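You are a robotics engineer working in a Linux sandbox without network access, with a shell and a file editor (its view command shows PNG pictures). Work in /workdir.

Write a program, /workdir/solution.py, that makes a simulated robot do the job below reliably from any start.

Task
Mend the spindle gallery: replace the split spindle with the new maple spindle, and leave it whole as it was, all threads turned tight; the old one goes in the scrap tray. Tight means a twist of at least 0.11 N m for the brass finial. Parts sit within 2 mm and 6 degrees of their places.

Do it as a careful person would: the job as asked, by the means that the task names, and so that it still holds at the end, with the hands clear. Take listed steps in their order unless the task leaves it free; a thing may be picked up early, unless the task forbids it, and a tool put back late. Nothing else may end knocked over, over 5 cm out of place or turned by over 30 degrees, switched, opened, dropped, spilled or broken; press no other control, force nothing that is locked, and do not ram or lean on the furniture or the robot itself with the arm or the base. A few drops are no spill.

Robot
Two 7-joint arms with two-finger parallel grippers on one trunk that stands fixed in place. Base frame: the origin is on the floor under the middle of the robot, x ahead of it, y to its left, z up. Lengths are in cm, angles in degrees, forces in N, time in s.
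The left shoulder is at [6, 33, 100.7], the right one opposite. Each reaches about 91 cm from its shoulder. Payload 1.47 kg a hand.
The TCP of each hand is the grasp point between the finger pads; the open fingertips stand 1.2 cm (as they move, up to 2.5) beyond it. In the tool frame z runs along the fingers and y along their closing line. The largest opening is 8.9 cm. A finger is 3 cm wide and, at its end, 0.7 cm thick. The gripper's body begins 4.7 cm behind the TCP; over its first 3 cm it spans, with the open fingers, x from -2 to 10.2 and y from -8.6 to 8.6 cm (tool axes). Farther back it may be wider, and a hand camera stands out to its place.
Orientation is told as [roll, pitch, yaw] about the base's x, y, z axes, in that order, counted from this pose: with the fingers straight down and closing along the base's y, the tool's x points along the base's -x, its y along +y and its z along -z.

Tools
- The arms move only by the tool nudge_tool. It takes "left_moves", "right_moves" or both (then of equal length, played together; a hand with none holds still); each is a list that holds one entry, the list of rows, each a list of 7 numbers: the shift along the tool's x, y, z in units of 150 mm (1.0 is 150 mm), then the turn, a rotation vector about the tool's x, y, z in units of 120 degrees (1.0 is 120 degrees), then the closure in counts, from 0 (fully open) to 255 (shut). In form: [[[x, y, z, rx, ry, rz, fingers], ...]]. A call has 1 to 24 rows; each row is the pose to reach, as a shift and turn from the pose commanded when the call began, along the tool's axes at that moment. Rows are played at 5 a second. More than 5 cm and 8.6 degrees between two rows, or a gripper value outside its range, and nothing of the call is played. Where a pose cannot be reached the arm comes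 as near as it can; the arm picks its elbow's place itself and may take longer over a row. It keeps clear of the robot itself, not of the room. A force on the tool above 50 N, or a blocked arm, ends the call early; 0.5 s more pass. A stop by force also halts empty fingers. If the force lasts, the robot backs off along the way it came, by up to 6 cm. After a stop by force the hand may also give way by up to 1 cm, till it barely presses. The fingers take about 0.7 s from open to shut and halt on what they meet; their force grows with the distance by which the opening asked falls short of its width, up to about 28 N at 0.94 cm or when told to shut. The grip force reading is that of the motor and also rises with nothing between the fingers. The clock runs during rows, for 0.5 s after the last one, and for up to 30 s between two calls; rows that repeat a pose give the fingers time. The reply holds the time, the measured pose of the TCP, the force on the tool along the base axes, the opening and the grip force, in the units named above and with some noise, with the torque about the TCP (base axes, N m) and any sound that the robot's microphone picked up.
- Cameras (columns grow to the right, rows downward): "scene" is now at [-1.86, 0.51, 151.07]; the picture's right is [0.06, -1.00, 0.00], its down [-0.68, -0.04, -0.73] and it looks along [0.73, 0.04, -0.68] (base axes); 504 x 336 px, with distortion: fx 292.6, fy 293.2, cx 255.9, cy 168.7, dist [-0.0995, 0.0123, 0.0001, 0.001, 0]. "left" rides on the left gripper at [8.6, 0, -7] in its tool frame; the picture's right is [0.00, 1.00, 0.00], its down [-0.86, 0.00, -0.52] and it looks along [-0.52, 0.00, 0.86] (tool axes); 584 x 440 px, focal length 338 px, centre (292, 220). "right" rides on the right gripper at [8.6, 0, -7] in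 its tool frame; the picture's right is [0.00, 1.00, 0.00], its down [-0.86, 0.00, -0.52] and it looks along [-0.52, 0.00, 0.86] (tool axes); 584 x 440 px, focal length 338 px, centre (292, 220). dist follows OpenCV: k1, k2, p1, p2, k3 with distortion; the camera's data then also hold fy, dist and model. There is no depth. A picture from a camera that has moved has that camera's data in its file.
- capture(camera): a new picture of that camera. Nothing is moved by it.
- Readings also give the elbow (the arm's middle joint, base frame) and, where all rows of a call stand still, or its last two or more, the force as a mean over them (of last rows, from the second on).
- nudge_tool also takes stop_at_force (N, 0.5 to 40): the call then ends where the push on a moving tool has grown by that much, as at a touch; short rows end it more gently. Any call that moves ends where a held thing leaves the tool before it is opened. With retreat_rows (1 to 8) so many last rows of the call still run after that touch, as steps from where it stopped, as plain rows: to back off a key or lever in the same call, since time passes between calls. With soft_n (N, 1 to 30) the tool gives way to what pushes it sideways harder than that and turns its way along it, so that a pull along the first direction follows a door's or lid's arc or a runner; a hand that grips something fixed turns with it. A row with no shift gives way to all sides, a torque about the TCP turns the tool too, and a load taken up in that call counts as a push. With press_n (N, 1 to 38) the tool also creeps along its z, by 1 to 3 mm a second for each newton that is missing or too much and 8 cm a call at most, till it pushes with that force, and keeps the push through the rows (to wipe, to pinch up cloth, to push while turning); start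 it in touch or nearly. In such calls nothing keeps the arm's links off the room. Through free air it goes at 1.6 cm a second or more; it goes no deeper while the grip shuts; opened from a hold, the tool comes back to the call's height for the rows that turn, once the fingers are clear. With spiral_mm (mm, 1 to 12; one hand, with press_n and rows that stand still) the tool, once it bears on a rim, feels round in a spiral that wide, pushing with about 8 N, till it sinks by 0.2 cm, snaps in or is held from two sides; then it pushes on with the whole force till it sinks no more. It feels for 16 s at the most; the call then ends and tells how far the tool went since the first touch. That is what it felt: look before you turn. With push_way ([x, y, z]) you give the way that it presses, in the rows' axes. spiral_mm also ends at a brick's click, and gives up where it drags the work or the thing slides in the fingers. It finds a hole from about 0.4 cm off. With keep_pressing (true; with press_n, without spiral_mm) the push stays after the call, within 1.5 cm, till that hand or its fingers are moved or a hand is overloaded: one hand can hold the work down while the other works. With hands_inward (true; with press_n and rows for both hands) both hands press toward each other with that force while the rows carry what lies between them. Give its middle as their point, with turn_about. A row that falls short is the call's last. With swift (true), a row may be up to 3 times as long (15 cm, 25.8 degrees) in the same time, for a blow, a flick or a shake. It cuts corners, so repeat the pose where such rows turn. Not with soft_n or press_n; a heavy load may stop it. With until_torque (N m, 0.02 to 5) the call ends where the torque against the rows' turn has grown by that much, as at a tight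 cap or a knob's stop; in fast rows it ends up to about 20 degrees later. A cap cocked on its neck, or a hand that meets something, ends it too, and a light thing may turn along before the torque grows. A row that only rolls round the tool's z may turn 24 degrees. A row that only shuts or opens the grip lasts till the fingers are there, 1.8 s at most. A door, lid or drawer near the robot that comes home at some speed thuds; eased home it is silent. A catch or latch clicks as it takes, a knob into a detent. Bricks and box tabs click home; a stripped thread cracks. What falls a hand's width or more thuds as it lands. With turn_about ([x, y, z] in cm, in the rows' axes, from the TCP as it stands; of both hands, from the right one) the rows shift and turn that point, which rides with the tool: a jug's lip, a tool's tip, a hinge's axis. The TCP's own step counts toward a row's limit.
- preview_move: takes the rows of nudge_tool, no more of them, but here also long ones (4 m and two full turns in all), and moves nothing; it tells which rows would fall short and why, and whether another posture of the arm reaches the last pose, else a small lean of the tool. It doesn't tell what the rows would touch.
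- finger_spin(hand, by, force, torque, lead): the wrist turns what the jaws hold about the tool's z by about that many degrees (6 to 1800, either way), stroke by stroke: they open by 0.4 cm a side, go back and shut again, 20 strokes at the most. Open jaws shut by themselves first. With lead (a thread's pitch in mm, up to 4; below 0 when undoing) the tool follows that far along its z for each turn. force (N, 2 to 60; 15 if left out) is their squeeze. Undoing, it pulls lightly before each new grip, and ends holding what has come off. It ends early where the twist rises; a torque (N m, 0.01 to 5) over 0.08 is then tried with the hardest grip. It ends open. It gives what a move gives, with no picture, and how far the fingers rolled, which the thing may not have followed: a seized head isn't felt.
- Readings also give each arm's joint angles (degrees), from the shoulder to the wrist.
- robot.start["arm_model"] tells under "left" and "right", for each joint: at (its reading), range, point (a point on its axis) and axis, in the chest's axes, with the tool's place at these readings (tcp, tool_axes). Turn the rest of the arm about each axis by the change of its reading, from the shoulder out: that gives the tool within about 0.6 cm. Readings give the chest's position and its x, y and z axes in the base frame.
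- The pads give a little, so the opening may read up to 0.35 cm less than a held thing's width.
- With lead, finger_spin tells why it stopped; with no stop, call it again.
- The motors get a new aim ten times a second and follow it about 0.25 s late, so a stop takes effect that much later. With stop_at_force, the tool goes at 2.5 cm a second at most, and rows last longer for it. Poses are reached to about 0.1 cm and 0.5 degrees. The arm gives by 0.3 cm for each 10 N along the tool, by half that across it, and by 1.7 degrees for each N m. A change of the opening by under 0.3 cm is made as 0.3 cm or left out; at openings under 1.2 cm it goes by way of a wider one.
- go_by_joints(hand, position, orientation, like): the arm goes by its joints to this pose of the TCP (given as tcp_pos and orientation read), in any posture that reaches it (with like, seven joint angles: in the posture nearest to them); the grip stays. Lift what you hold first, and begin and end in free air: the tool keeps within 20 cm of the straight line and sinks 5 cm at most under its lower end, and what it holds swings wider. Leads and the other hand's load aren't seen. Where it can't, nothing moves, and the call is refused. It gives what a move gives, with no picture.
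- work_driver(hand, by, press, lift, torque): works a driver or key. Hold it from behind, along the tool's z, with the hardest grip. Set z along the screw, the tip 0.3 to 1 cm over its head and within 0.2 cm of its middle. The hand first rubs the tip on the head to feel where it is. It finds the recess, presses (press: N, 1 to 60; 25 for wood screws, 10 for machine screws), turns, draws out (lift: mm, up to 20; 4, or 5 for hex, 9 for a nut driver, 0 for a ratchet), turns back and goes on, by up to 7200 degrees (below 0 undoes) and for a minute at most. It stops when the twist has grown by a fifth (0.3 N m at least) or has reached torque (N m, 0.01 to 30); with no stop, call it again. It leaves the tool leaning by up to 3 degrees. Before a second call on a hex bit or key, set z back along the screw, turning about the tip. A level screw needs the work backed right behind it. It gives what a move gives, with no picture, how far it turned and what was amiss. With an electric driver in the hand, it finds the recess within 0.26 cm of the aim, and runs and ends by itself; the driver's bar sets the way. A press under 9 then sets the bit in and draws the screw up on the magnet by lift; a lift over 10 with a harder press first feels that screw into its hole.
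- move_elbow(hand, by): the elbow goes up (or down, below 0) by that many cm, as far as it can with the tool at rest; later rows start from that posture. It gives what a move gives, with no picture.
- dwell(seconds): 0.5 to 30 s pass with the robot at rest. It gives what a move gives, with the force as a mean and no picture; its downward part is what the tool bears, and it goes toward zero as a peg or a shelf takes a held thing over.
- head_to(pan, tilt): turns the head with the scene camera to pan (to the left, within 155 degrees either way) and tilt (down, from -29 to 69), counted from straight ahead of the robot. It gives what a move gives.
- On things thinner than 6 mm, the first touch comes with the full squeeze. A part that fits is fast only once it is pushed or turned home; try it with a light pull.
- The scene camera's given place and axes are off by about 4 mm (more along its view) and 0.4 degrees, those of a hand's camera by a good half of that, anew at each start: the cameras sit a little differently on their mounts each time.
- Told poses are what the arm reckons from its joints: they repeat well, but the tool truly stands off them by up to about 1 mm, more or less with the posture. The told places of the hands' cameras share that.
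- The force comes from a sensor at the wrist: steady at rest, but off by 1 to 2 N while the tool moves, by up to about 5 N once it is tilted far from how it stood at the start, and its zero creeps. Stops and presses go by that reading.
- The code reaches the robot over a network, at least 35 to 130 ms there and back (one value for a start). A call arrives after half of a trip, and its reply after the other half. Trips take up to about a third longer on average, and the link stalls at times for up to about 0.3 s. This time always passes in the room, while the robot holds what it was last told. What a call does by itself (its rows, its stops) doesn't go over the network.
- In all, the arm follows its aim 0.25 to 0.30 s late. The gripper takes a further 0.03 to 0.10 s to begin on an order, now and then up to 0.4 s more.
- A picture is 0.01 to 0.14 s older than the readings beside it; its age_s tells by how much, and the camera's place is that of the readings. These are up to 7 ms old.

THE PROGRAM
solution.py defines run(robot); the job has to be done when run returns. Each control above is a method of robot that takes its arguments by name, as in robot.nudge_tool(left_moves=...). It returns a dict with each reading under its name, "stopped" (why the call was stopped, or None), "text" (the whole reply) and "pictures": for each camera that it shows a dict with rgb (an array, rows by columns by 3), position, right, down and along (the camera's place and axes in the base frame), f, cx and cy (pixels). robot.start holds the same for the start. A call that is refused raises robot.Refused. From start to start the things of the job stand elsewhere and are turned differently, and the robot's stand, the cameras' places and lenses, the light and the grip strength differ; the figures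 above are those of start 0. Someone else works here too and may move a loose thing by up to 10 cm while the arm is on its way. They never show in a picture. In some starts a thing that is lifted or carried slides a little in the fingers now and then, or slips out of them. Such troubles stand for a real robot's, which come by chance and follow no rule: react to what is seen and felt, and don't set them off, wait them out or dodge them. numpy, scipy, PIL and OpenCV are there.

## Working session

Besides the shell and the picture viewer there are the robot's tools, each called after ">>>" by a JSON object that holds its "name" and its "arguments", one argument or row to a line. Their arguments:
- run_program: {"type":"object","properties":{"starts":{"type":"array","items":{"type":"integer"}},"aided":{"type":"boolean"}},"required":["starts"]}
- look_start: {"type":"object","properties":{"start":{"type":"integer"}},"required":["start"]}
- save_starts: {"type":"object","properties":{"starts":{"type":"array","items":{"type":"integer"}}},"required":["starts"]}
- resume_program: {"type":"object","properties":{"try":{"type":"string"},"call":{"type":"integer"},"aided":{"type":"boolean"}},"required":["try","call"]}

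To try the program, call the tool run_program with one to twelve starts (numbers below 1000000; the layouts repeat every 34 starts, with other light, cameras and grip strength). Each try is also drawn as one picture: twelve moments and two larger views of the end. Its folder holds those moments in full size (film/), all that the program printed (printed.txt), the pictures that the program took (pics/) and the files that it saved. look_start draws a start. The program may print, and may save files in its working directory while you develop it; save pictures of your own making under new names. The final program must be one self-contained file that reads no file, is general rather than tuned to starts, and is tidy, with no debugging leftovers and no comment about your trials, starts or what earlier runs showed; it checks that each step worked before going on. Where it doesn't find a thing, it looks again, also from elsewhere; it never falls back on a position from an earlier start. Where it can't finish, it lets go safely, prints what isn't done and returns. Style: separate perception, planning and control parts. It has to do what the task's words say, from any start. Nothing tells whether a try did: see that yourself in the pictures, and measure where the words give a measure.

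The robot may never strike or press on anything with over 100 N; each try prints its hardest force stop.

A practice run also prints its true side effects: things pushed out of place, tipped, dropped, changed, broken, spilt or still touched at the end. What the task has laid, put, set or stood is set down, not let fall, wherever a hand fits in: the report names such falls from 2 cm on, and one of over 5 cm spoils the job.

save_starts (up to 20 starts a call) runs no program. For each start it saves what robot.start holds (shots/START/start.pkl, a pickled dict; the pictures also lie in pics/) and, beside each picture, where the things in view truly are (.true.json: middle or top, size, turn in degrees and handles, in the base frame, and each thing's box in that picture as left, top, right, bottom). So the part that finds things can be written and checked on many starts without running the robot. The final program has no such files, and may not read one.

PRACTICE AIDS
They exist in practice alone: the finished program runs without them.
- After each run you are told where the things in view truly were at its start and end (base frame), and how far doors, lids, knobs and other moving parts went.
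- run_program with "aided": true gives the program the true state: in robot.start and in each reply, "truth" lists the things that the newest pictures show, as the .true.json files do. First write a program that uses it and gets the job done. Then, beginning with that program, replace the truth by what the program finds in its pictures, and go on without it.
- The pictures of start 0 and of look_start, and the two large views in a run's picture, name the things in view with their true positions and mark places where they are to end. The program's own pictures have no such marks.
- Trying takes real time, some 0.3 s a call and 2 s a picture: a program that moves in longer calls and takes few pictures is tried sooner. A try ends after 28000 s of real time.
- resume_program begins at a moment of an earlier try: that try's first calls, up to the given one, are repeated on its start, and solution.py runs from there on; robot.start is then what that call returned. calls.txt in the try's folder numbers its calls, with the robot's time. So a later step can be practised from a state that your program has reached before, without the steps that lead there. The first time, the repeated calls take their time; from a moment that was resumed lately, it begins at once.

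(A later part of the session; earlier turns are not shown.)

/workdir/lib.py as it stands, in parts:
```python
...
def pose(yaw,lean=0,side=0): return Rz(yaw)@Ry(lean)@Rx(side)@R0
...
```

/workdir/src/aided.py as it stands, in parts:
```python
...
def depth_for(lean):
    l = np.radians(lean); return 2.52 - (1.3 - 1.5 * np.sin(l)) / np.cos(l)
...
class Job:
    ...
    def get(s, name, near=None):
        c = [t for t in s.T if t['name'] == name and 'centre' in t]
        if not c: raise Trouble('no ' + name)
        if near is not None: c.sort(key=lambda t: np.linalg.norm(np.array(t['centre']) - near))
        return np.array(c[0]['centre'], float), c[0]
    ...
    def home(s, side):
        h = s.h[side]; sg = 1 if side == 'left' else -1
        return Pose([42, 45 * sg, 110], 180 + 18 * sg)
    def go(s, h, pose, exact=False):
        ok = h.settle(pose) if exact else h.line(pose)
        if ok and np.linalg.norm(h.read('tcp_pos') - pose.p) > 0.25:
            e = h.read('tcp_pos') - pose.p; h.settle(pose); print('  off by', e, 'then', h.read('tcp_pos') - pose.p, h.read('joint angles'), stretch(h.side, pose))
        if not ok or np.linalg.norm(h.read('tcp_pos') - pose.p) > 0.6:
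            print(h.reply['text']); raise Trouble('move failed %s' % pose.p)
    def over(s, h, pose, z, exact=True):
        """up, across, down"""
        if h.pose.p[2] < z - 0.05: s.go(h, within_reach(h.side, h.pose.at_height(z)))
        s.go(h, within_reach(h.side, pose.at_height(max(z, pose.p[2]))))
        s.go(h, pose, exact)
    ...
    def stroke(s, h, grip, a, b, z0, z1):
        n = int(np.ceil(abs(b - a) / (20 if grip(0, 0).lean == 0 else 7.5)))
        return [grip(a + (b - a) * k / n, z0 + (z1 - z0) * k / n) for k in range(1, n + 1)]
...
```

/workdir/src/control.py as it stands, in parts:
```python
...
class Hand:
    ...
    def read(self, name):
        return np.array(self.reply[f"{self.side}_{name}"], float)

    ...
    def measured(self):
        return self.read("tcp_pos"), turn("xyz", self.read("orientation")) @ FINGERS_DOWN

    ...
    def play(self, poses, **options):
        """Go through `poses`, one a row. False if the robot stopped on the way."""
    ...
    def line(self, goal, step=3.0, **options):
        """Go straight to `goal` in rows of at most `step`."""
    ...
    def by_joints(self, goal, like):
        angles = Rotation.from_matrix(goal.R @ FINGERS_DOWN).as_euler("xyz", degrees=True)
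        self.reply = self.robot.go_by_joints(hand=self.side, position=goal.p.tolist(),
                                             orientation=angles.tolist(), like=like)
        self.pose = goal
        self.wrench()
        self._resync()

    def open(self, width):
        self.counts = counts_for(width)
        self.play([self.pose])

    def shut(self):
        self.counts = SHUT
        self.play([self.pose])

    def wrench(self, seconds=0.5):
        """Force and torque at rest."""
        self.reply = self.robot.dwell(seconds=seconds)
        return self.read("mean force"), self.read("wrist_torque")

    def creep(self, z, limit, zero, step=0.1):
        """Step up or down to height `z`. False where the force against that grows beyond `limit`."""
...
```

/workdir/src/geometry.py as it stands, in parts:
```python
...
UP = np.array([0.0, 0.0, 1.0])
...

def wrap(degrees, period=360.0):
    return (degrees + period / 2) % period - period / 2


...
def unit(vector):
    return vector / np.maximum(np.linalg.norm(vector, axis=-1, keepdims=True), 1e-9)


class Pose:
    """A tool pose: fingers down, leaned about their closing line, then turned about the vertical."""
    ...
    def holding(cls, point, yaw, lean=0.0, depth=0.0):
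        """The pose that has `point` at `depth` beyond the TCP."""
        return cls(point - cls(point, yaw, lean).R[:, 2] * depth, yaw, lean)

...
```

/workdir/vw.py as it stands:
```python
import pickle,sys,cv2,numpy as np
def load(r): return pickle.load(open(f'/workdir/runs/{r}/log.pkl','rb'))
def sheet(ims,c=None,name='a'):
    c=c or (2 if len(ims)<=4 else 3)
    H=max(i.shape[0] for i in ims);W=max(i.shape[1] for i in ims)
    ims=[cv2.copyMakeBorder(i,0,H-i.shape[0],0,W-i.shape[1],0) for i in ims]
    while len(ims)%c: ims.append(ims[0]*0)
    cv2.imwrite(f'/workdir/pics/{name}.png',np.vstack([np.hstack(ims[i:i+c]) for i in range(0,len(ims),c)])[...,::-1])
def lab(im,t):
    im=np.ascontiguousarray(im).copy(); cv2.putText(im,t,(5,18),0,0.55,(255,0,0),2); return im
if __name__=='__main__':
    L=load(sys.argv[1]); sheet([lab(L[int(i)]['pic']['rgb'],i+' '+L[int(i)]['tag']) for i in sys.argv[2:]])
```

View /workdir/pics/a.png

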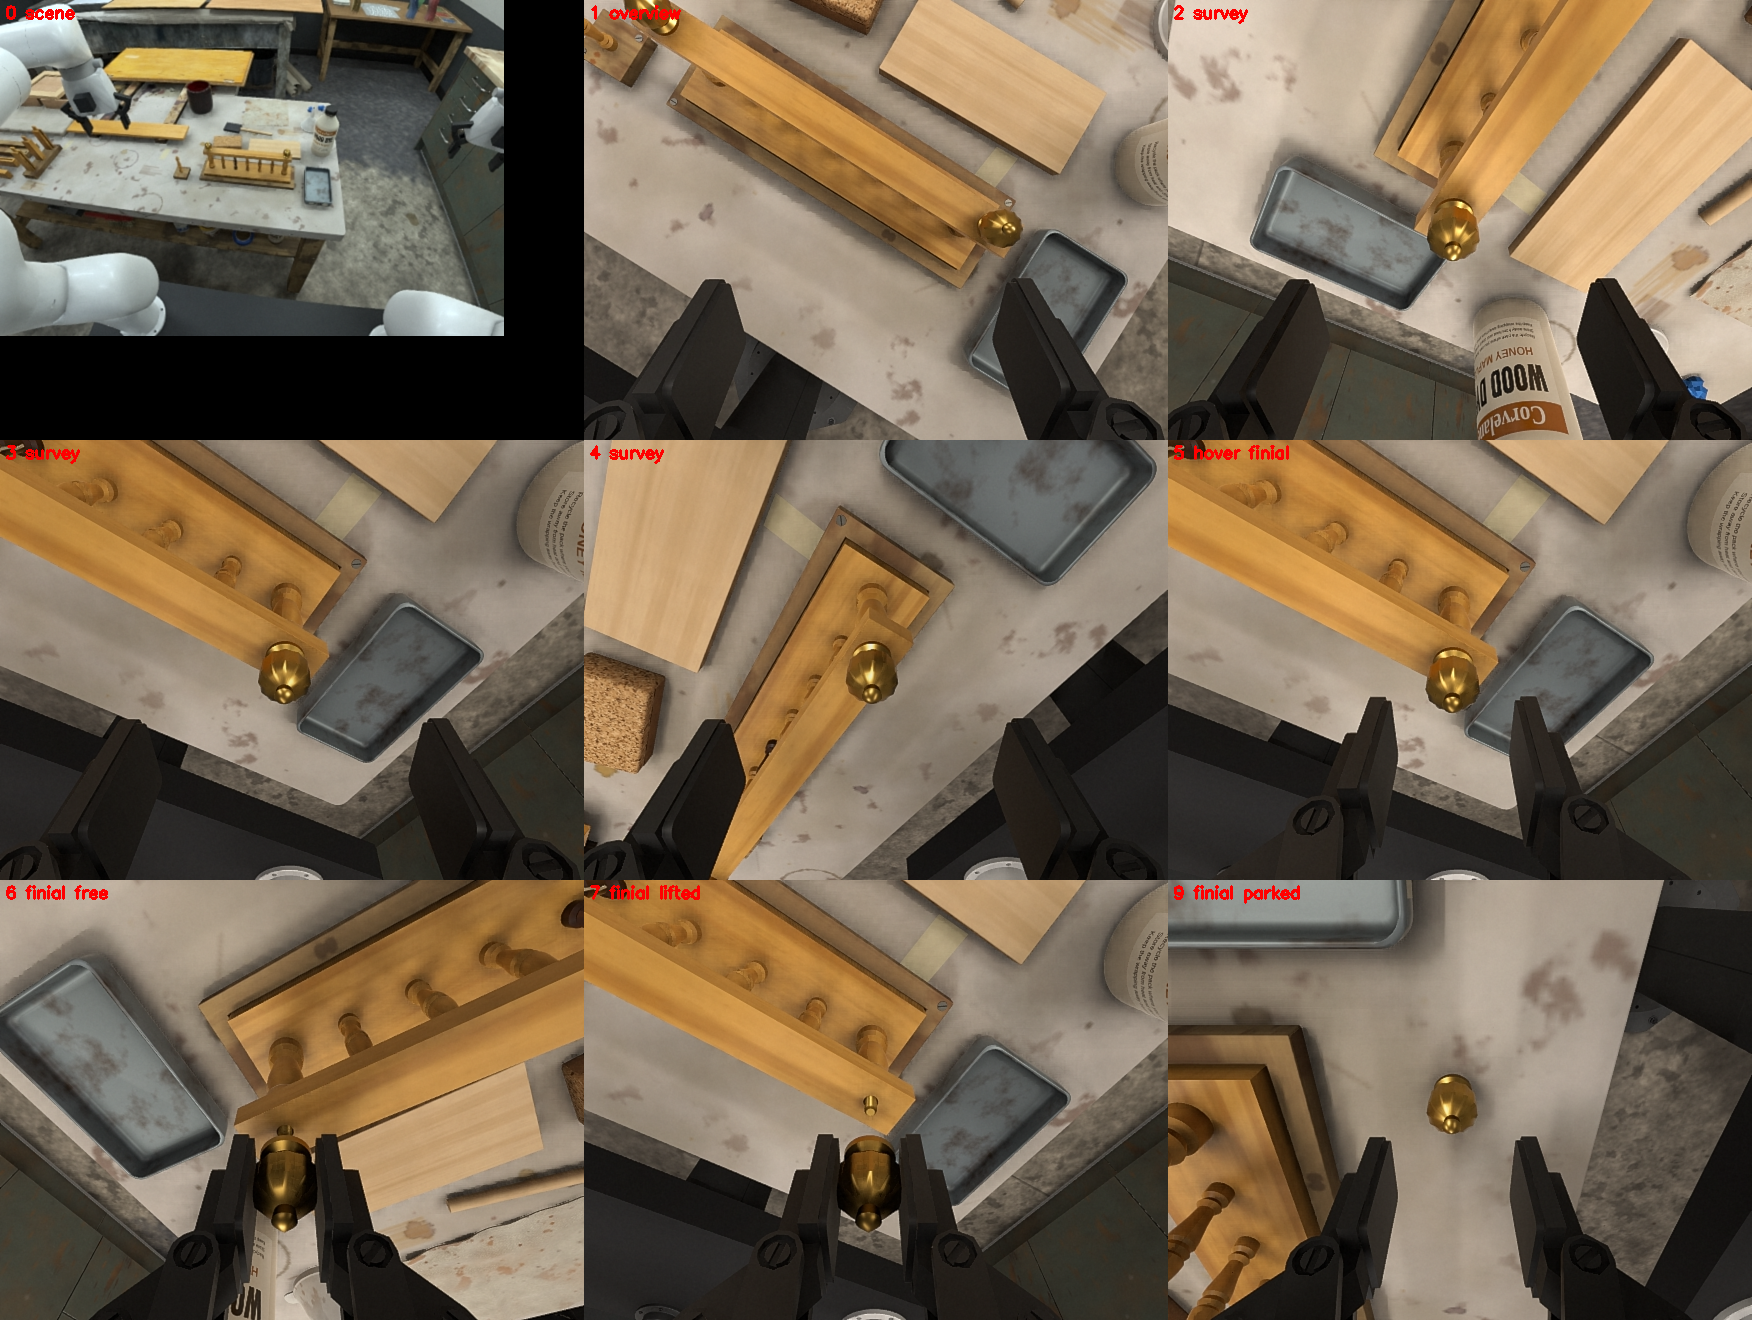

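```bash
cd /workdir; python3 vw.py 022_start11 19 20 22 23 24 25 30 31 32; cp pics/a.png pics/b.png; python3 vw.py 022_start11 34 36 37 38 40 42 44 48 50
```

```text
(no output)
```

View /workdir/pics/b.png

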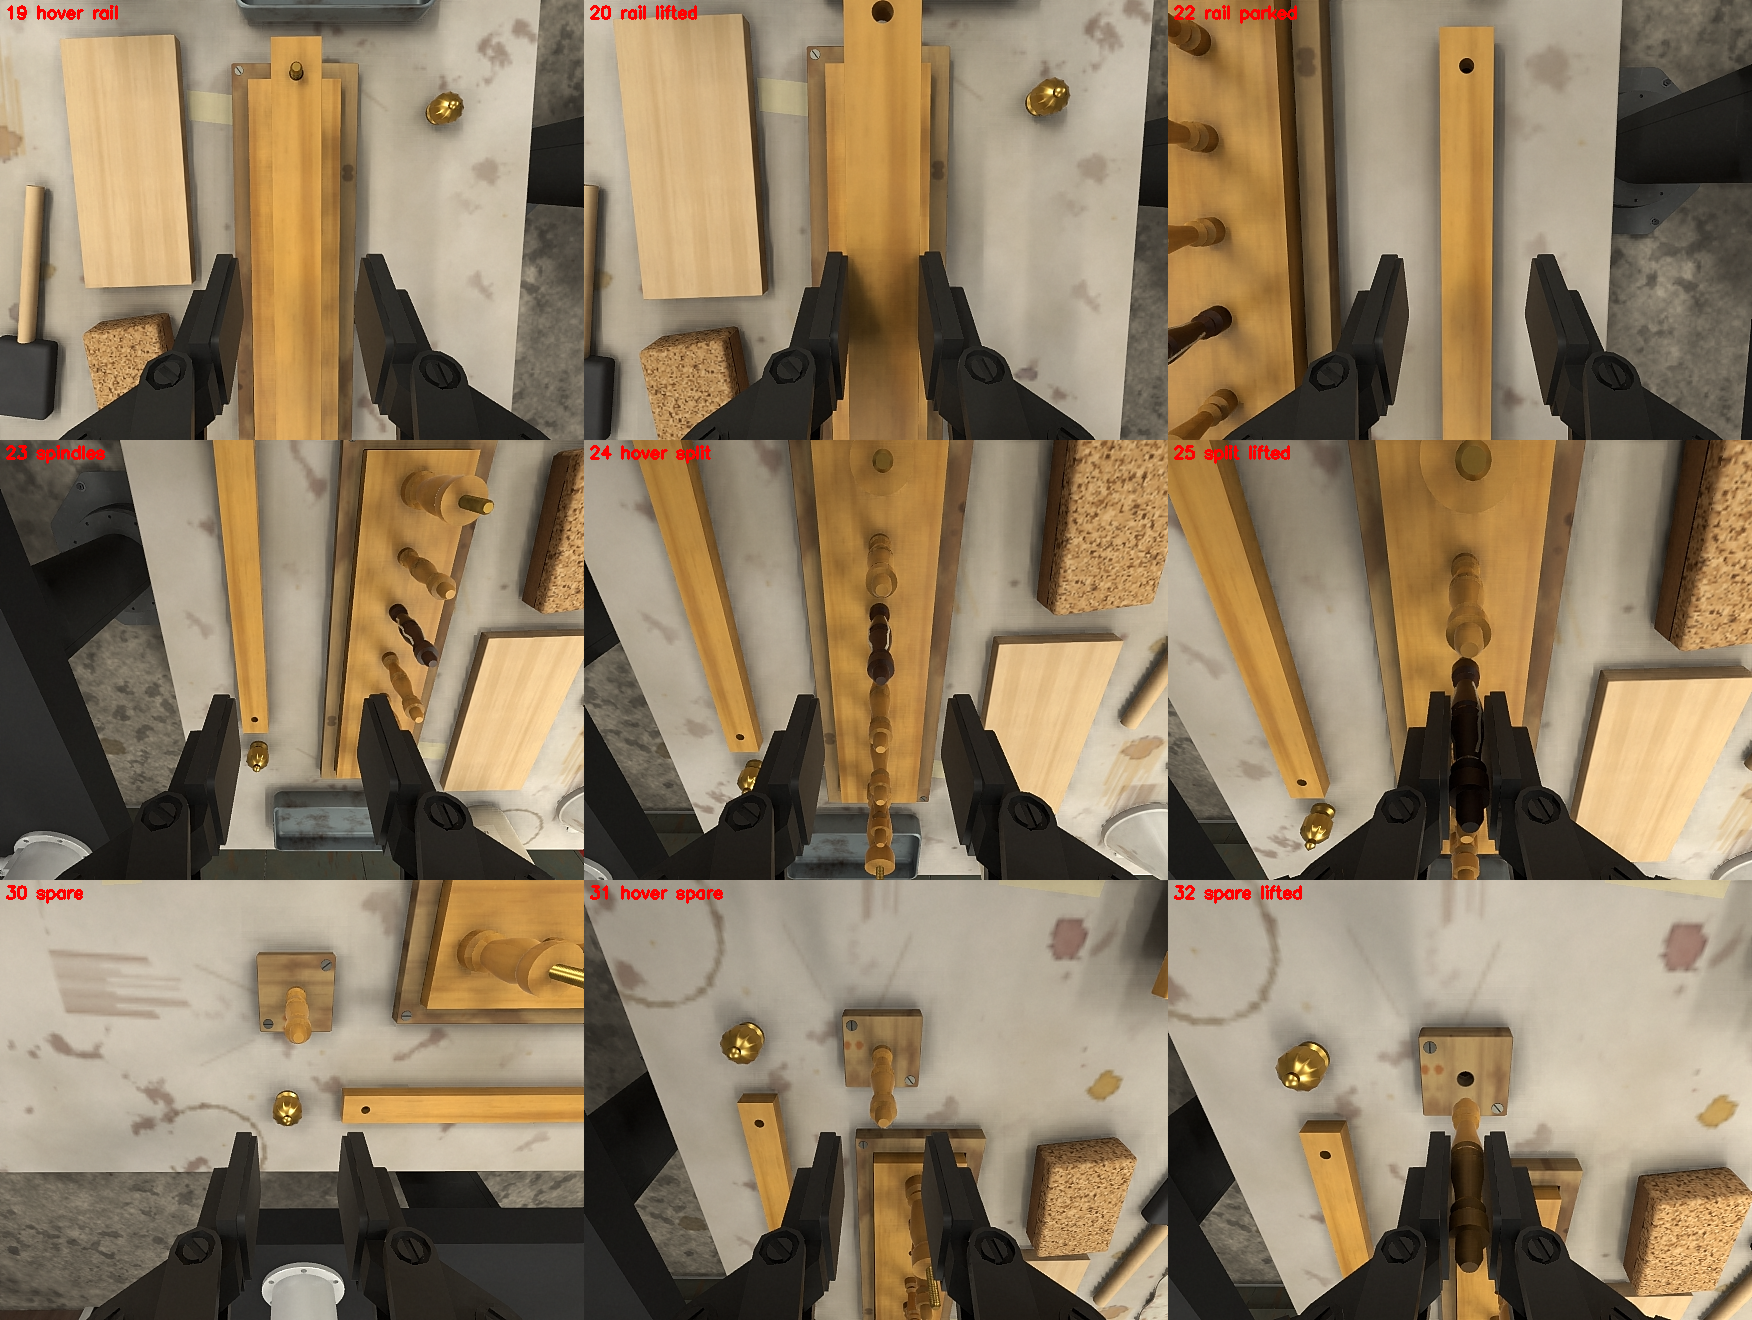

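View /workdir/pics/a.png

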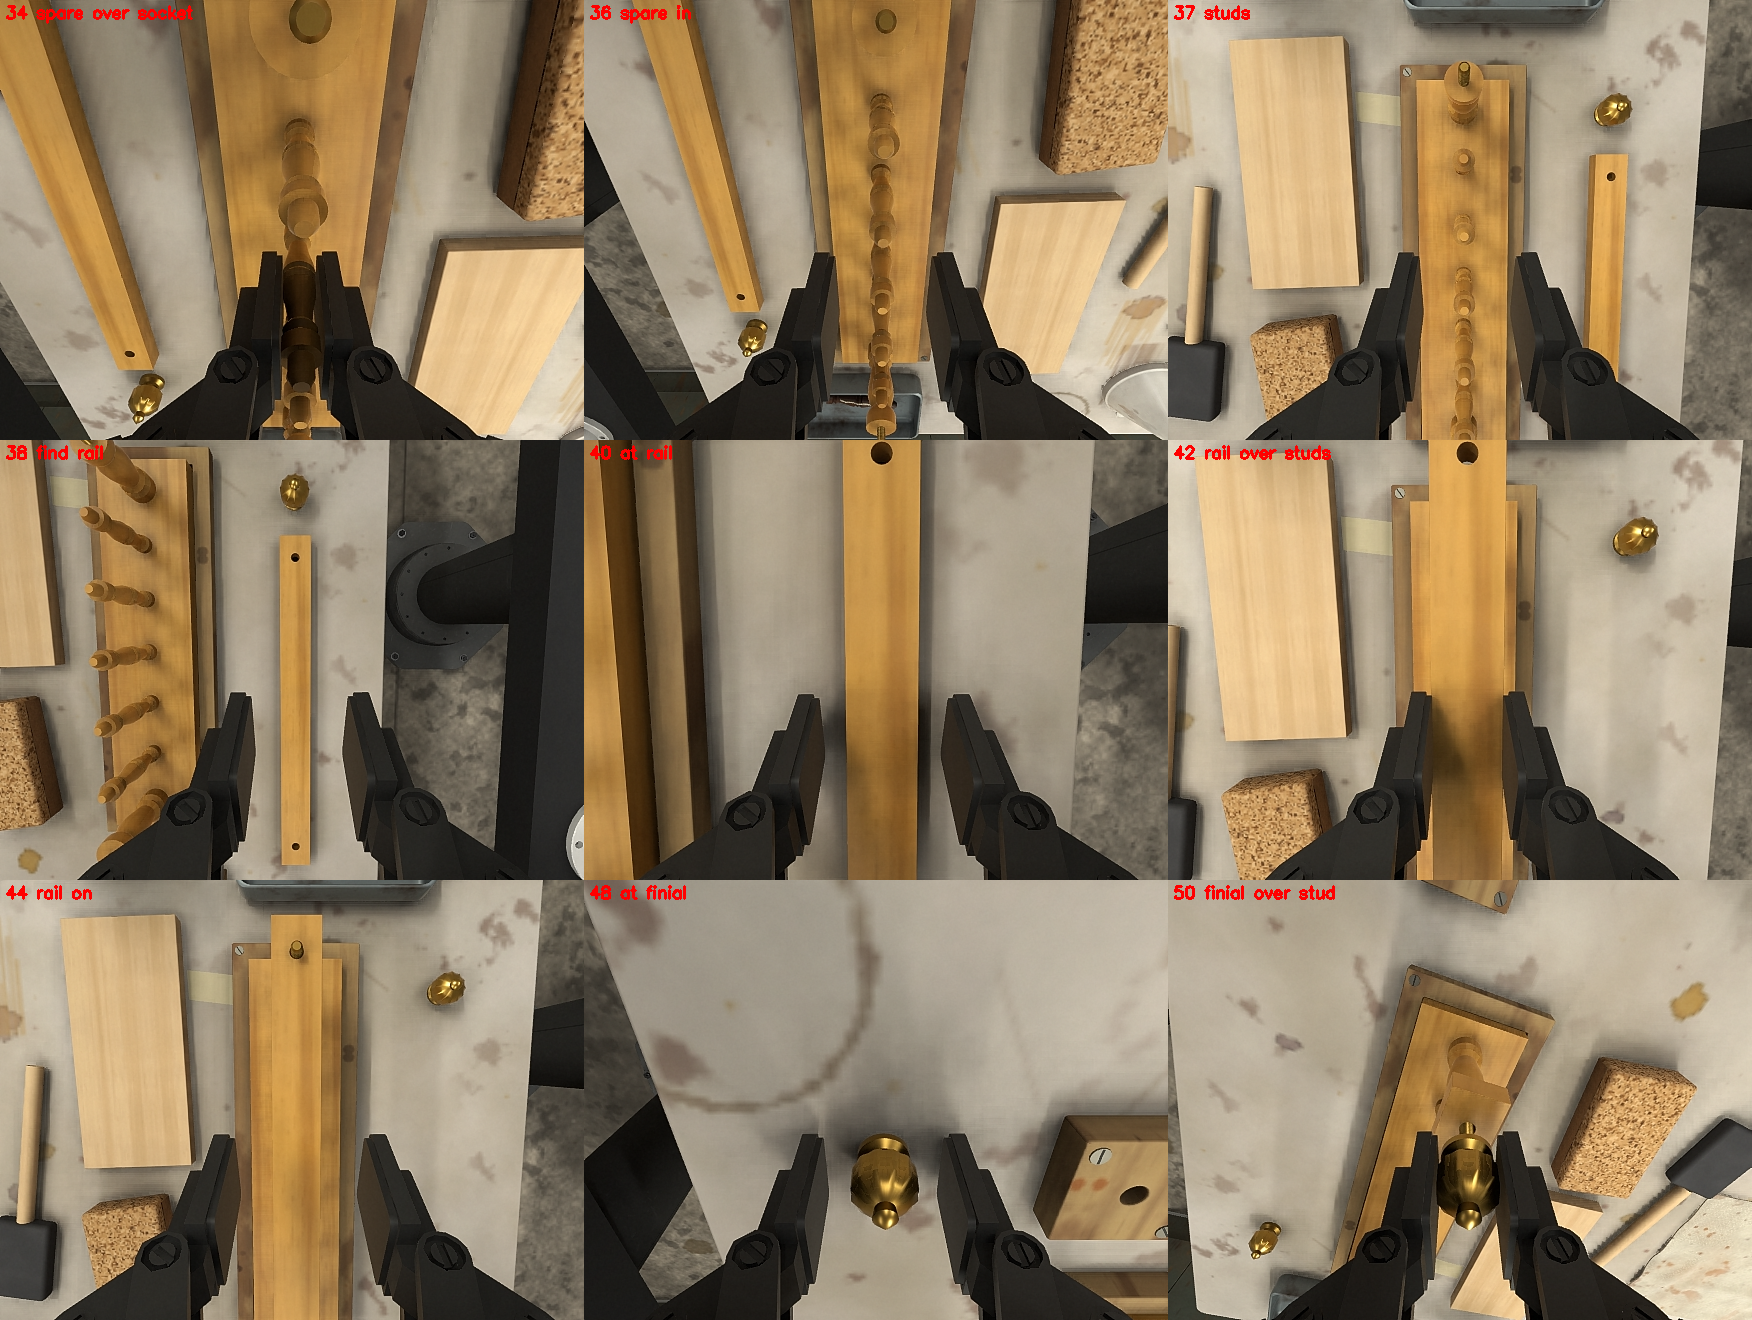

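```bash
cd /workdir; cat > src/shapes.py <<'E'


class Solid:
    """A solid about the z axis: turned to `profile` (height, radius), or square-cut with `half` sides."""

    def __init__(self, profile, at=(0, 0), half=None):
        self.heights, self.radii = np.array(profile, float).T
        self.at, self.half = np.array([*at, 0.0]), half
        if half is None:
            angles = np.linspace(0, 2 * np.pi, 28, endpoint=False)
            ring, spacing = np.c_[np.cos(angles), np.sin(angles)], 0.2
        else:
            ring, spacing = np.array([[1, 1], [-1, 1], [-1, -1], [1, -1]]) * half, 0.4
        levels = [(self.heights[0], 0), *profile, (self.heights[-1], 0)]
        grid = np.array([[(*(r * corner), z) for corner in ring] for z, r in levels]) + self.at
        beside = np.roll(grid, -1, axis=1)
        faces = unit(np.cross(beside[1:] - grid[:-1], grid[1:] - beside[:-1]))
        rims = np.stack([grid[1:-1], beside[1:-1], faces[:-1], faces[1:]], axis=2)
        ribs = np.stack([grid[1:-2], grid[2:-1], faces[1:-1], np.roll(faces, 1, axis=1)[1:-1]], axis=2)
        edges = []
        for start, end, one, other in [*rims.reshape(-1, 4, 3), *ribs.reshape(-1, 4, 3)]:
            count = int(np.ceil(np.linalg.norm(end - start) / spacing))
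            edges += [(start + (end - start) * (k + 0.5) / count, (end - start) / count, one, other)
                      for k in range(count)]
        self.edges = np.array(edges)
        self.rings = grid[1:-1]
        self.low, self.high = grid.min(axis=(0, 1)), grid.max(axis=(0, 1))

    def holds(self, points, margin):
        result = np.all((points > self.low - margin) & (points < self.high + margin), axis=-1)
        if self.half is None:
            x, y, z = (points[result] - self.at).T
            result[result] = np.hypot(x, y) < np.interp(z, self.heights, self.radii) + margin
        return result


def block(length, width, bottom, top, at=(0, 0)):
    return Solid([(bottom, 1), (top, 1)], at, (length / 2, width / 2))


def disc(radius, height, at=(0, 0)):
    return Solid([(height - 0.005, radius), (height + 0.005, radius)], at)


class Body:
    """Solids that are fixed to each other, at a place `p` with axes `R`."""

    def __init__(self, solids, p=(0, 0, 0), R=np.eye(3)):
        self.solids, self.p, self.R = solids, np.array(p, float), R

    def at(self, p, R=None):
        return Body(self.solids, p, self.R if R is None else R)

    def point(self, local):
        return np.asarray(local, float) @ self.R.T + self.p

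    def local(self, points):
        return (points - self.p) @ self.R

    def holds(self, points, margin=0.0):
        local = self.local(points)
        return np.any([solid.holds(local, margin) for solid in self.solids], axis=0)

    def outline(self, eye):
        """The pieces of edge that show from `eye`: middles, directions and outward normals."""
        middle, along, one, other = np.concatenate([s.edges for s in self.solids]).transpose(1, 0, 2)
        sight = self.local(eye) - middle
        first, second = (one * sight).sum(1) > 0, (other * sight).sum(1) > 0
        shows = (first != second) | (first & second & ((one * other).sum(1) < 0.5))
        return self.point(middle[shows]), along[shows] @ self.R.T, unit(one + other)[shows] @ self.R.T
E
cat > src/view.py <<'E'


class View:
    """A picture with its camera. `mount` corrects the camera's given place and axes."""

    def __init__(self, picture, mount, blocked=()):
        self.picture, self.mount, self.blocked = picture, mount, list(blocked)
        self.rgb = cv2.GaussianBlur(picture["rgb"].astype(np.float32), (0, 0), 0.6)
        self.size = np.array(self.rgb.shape[1::-1])
        self.given_axes = np.array([picture[k] for k in ("right", "down", "along")], float).T
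        self.focal = np.array([picture["f"], picture.get("fy", picture["f"])])
        self.centre = np.array([picture["cx"], picture["cy"]]) - 0.5
        self.bend = picture.get("dist", (0, 0))[:2]

    @property
    def eye(self):
        return self.picture["position"] + self.given_axes @ self.mount[:3]

    def project(self, points):
        axes = self.given_axes @ rotation(self.mount[3:])
        local = (points - self.eye) @ axes
        flat = local[..., :2] / np.maximum(local[..., 2:], 0.01)
        r2 = np.minimum((flat ** 2).sum(-1, keepdims=True), 3)
        return flat * (1 + self.bend[0] * r2 + self.bend[1] * r2 ** 2) * self.focal + self.centre

    def frames(self, pixels, border=2):
        return np.all((pixels > border) & (pixels < self.size - 1 - border), axis=-1)

    def sees(self, points, bodies):
        """Which of `points` are in the picture and hidden neither by `bodies` nor by the hand."""
        seen = self.frames(self.project(points))
        sight = self.eye - points[seen]
        steps = np.r_[0.06, np.arange(0.15, 3, 0.15), np.arange(3, 16, 0.4)]
        path = points[seen, None] + unit(sight)[:, None] * steps[:, None]
        hidden = np.zeros(len(path), bool)
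        for body in [*bodies, *self.blocked]:
            hidden[~hidden] = body.holds(path[~hidden]).any(axis=1)
        seen[seen] = ~hidden
        return seen


def sample(image, pixels):
    pixels = np.asarray(pixels, np.float32)
    return cv2.remap(image, pixels[..., 0], pixels[..., 1], cv2.INTER_LINEAR, borderMode=cv2.BORDER_REPLICATE)


COLOUR_AXES = np.array([[0.33, 0.33, 0.33], [0.7, 0, -0.7], [-0.7, 1.4, -0.7]], np.float32)


class Edges:
    """The outline of a body in a view, matched to the edges in the picture."""

    def __init__(self, view, body, others):
        middle, along, outward = body.outline(view.eye)
        seen = view.sees(middle + 0.03 * outward, [body, *others])
        middle, along = middle[seen], along[seen]
        run = view.project(middle + along / 2) - view.project(middle - along / 2)
        self.view, self.local = view, body.local(middle)
        self.normal = unit(run[:, ::-1] * [1, -1])
        self.length = np.minimum(np.linalg.norm(run, axis=1), 6)

    def match(self, body, reach):
        """Take the strongest edge across each piece, within about `reach` pixels."""
        pixels = self.view.project(body.point(self.local))
        steps = np.arange(-2 * reach - 2, 2 * reach + 2.1, 0.5)
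        across = pixels[:, None] + steps[:, None] * self.normal[:, None]
        aside = self.normal[:, None, ::-1] * [1.3, -1.3]
        colours = sum(sample(self.view.rgb, across + k * aside) for k in (-1, 0, 1)) / 3
        change = np.linalg.norm((colours[:, 3:] - colours[:, :-3]) @ COLOUR_AXES.T, axis=2)
        change /= colours.mean(axis=(1, 2))[:, None] + 40
        offsets = (steps[2:-3] + steps[5:-0 or None][:len(steps) - 5]) / 2 - 0.75 + 0.75
        offsets = ((steps[3:] + steps[:-3]) / 2)[1:-1]
        before, here, after = change[:, :-2], change[:, 1:-1], change[:, 2:]
        strength = here / (here + 0.08) * ((here >= before) & (here > after))
        pick = np.arange(len(here)), np.argmax(strength * np.exp(-0.5 * (offsets / reach) ** 2), axis=1)
        bend = np.minimum(before[pick] - 2 * here[pick] + after[pick], -1e-6)
        offset = offsets[pick[1]] + np.clip(0.25 * (before[pick] - after[pick]) / bend, -0.25, 0.25)
        self.target = pixels + offset[:, None] * self.normal
        self.strength = strength[pick]

    def misses(self, body):
        return ((self.view.project(body.point(self.local)) - self.target) * self.normal).sum(1)


def fit(views, bodies, freedom, others=(), reaches=(6, 4, 3, 2, 1.5, 1.5), mounts=(), axes=np.eye(3)):
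    """Move `bodies` till their outlines lie on the edges in `views`.

    `freedom` tells how far each may be off, as shifts along and turns about `axes`. The camera
    mounts in `mounts` are corrected too. Gives the moved bodies and, for each, the part of its
    outline that was found.
    """
    first = [mount.copy() for mount in mounts]
    scale = np.array([freedom] * len(bodies) + [MOUNT_FREEDOM] * len(mounts), float)
    x = np.zeros_like(scale)

    def moved(k, x):
        step = x[k] * scale[k]
        return bodies[k].at(bodies[k].p + axes @ step[:3], rotation(axes @ step[3:]) @ bodies[k].R)

    def apply(x):
        for k, mount in enumerate(mounts):
            mount[:] = first[k] + x[len(bodies) + k] * scale[len(bodies) + k]
        return [moved(k, x) for k in range(len(bodies))]

    def misses(x):
        now = apply(x)
        return np.concatenate([np.zeros(0)] + [edges.misses(now[k]) for k, edges in outlines])

    for stage, reach in enumerate(reaches):
        now = apply(x)
        if stage % 2 == 0:
            outlines = [(k, Edges(view, body, [*others, *now[:k], *now[k + 1:]]))
                        for view in views for k, body in enumerate(now)]
            outlines = [(k, edges) for k, edges in outlines if len(edges.local)]
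        if not outlines:
            return now, np.zeros(len(bodies))
        for k, edges in outlines:
            edges.match(now[k], reach)
        trust = np.concatenate([edges.length * edges.strength ** 2 for _, edges in outlines]) / 6
        miss = misses(x)
        free = np.flatnonzero(scale)
        slopes = np.array([(misses(x + 0.01 * np.eye(x.size)[i].reshape(x.shape)) - miss) / 0.01 for i in free]).T
        step = np.zeros(len(free))
        for _ in range(6):
            weight = trust / (1 + ((miss + slopes @ step) / (0.4 * reach)) ** 2) ** 2 / (0.4 * reach) ** 2
            step = -np.linalg.solve(slopes.T @ (slopes * weight[:, None]) + np.eye(len(free)),
                                    slopes.T @ (weight * miss) + x.flat[free])
        x.flat[free] += step
    now = apply(x)
    found, whole = np.zeros(len(bodies)), np.zeros(len(bodies))
    for k, edges in outlines:
        found[k] += (edges.length * np.clip(2.5 * edges.strength - 0.3, 0, 1) * np.exp(-0.5 * edges.misses(now[k]) ** 2)).sum()
        whole[k] += edges.length.sum()
    fit.outlines = outlines
    return now, found / (whole + 10)


MOUNT_FREEDOM = (0.2, 0.2, 0.3, 0.2, 0.2, 0.2)
E
cat >> src/geometry.py <<'E'
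E
python3 - <<'E'
s=open('/workdir/src/geometry.py').read()
s=s.replace('''def wrap(''','''def rotation(vector):
    """The turn about `vector` by its length in degrees."""
    return cv2.Rodrigues(np.radians(np.asarray(vector, float)))[0]


def wrap(''',1)
open('/workdir/src/geometry.py','w').write(s)
E
cat > dev.py <<'E'
import pickle,sys,time,cv2,numpy as np
from vw import *
np.set_printoptions(precision=2,suppress=True,linewidth=170)
def src(*names):
    for n in names: exec(compile(open(f'/workdir/src/{n}.py').read(),n,'exec'),globals())
def T(e,name,near=None):
    c=[t for t in e['truth'] if t['name']==name and 'centre' in t]
    if near is not None: c.sort(key=lambda t:np.linalg.norm(np.array(t['centre'])-near))
    return c[0] if c else None
def draw(v,bodies,zoom=2,crop=None,others=(),col=(0,255,255)):
    im=v.picture['rgb']; x0,y0,x1,y1=crop or (0,0,im.shape[1],im.shape[0])
    M=np.array([[zoom,0,(0.5-x0)*zoom-0.5],[0,zoom,(0.5-y0)*zoom-0.5]],float)
    out=cv2.warpAffine(np.ascontiguousarray(im),M,(int((x1-x0)*zoom),int((y1-y0)*zoom)),flags=cv2.INTER_CUBIC)
    for k,b in enumerate(bodies):
        e=Edges(v,b,[*others,*bodies[:k],*bodies[k+1:]])
        for p in v.project(b.point(e.local)):
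            q=M@[*p,1]; cv2.circle(out,(int(q[0]*16),int(q[1]*16)),16,col,-1,cv2.LINE_AA,4)
    return out
def around(v,p,r):
    c=v.project(np.array(p,float)); return (int(c[0]-r),int(c[1]-r),int(c[0]+r),int(c[1]+r))
E
cat > /tmp/z.py <<'E'
from dev import *
import dev
src('geometry','shapes','view'); from dev import *
L=load('022_start11')
ims=[]
for i,p,r in ((30,[55,23.8,86],110),(23,[55,23.8,86],70),(30,[52,34.5,83],60),(25,[43,-2,81.7],30),(47,[43,35,81.7],45),(48,[43,35,81.7],70)):
    v=View(L[i]['pic'],np.zeros(6)); ims.append(draw(v,[],300/r,around(v,p,r)))
sheet(ims)
E
PYTHONPATH=. python3 /tmp/z.py
```

```text
Traceback (most recent call last):
  File "/tmp/z.py", line 1, in <module>
    from dev import *
  File "/workdir/dev.py", line 1, in <module>
    import pickle,sys,time,cv2,numpy as np
ModuleNotFoundError: No module named 'cv2'
```

View /workdir/pics/a.png

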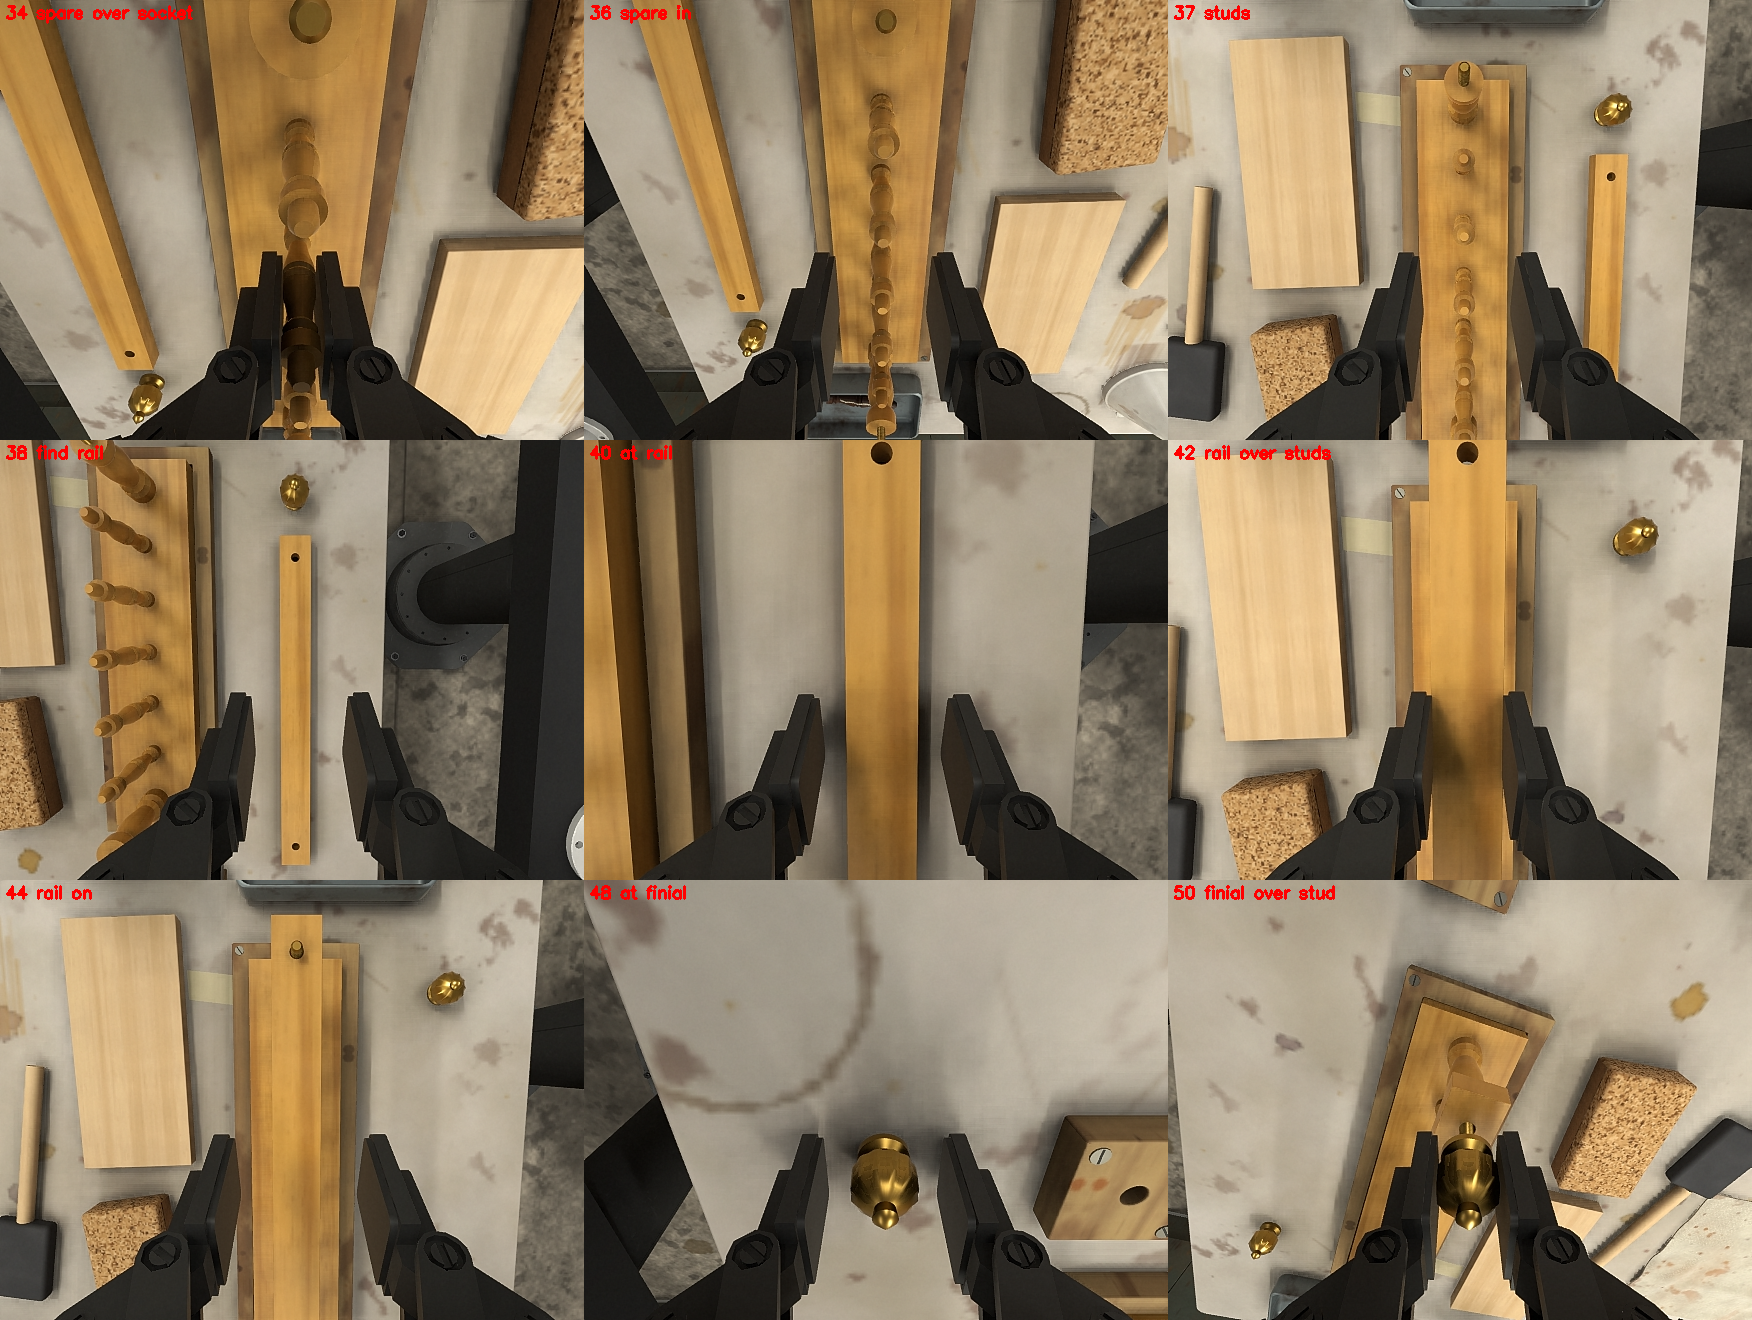

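```bash
cd /workdir; cp /tmp/z.py z.py; python3 z.py
```

```text
(no output)
```

View /workdir/pics/a.png

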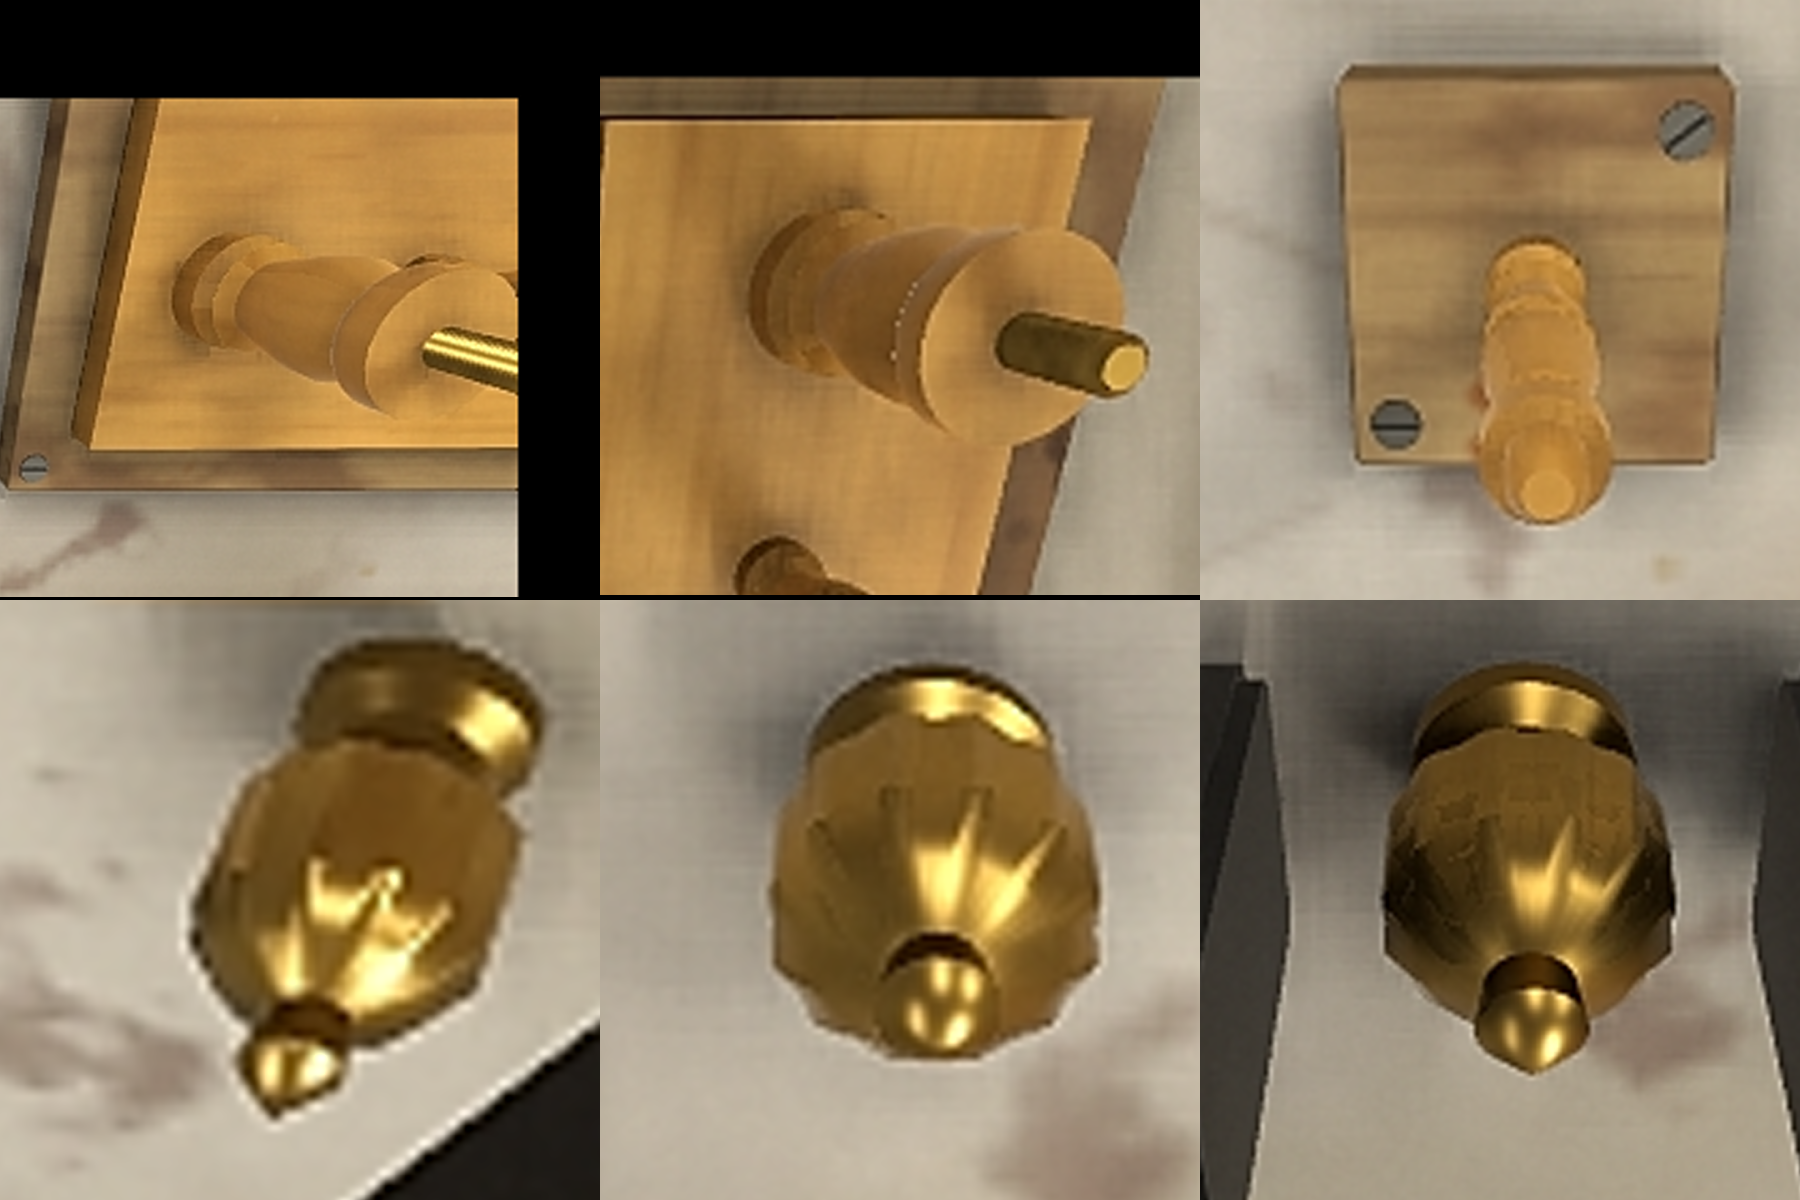

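```bash
cd /workdir; cat > src/exp.py <<'E'
def run(robot):
    np.set_printoptions(precision=2, suppress=True)
    s = Job(robot)
    try:
        for side, h in s.h.items(): h.by_joints(s.home(side), [-18.0, 15, 0, 100, 0, 65, 0])
        s.look('scene', 'scene')
        s.G = G = s.get('gallery rail')[0]; g = G * [1, 1, 0]
        L, R = s.h['left'], s.h['right']
        def look(tag):
            s.look('left', tag); s.log[-1]['other'] = (R.measured(), R.width)
        ball = g + [0, -12.8, 92.7]
        R.line(Pose([45, -10, 106], 230, 30)); R.line(Pose([45, 5, 104], 270, 90))
        L.line(Pose([42, 30, 118], 140, 31)); L.line(Pose([45, 4, 117], 90+0, 31))
        for w in (8.6, 5.5, 4.3, 3.2, 2.3, 0):
            R.open(w); R.play([R.pose]*3); R.wrench(); look('w')
        R.open(4.3)
        p, M = R.measured()
        R.reply = robot.nudge_tool(right_moves=[[[0,0,0,0,0,k*15/120,R.counts] for k in range(1,7)]]); R.wrench(); look('roll')
        R.reply = robot.nudge_tool(right_moves=[[[0,0,0,0,0,-k*15/120,R.counts] for k in range(1,7)]])
        L.line(Pose([42, 30, 118], 140, 31)); L.line(s.home('left')); R.line(Pose([45, -10, 106], 230, 30))
        h = R; mid = 210; span = 240; lean = 0
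        grip = lambda a, dz: Pose.holding(ball + UP * dz, mid + a, lean, depth_for(lean))
        s.over(h, grip(0, 4), 98, False); s.go(h, grip(0, 0), True); h.play(s.stroke(h, grip, 0, -span / 2, 0, 0)); z = 0
        for k in range(10):
            h.shut(); h.play(s.stroke(h, grip, -span / 2, span / 2, z, z + span / 3600)); z += span / 3600
            if k < 9: h.open(3.7); h.play(s.stroke(h, grip, span / 2, -span / 2, z, z))
        h.creep(h.pose.p[2] + 0.9, 2.2, h.wrench()[0]); h.play(s.stroke(h, grip, span / 2, 0, z + 0.9, z + 0.9)); s.go(h, grip(0, 5))
        R.line(Pose([45, -10, 106], 230, 30)); R.line(Pose([45, 5, 104], 270, 90)); R.wrench()
        L.line(Pose([42, 30, 118], 140, 31)); L.line(Pose([45, 10, 112], 90, 31)); look('finial')
        L.line(Pose([45, 11, 109.5], 90, 31)); look('finial')
    finally: pickle.dump(s.log, open('log.pkl', 'wb'))
E
cd src; cat geometry.py control.py aided.py exp.py > ../solution.py
```

```text
(no output)
```

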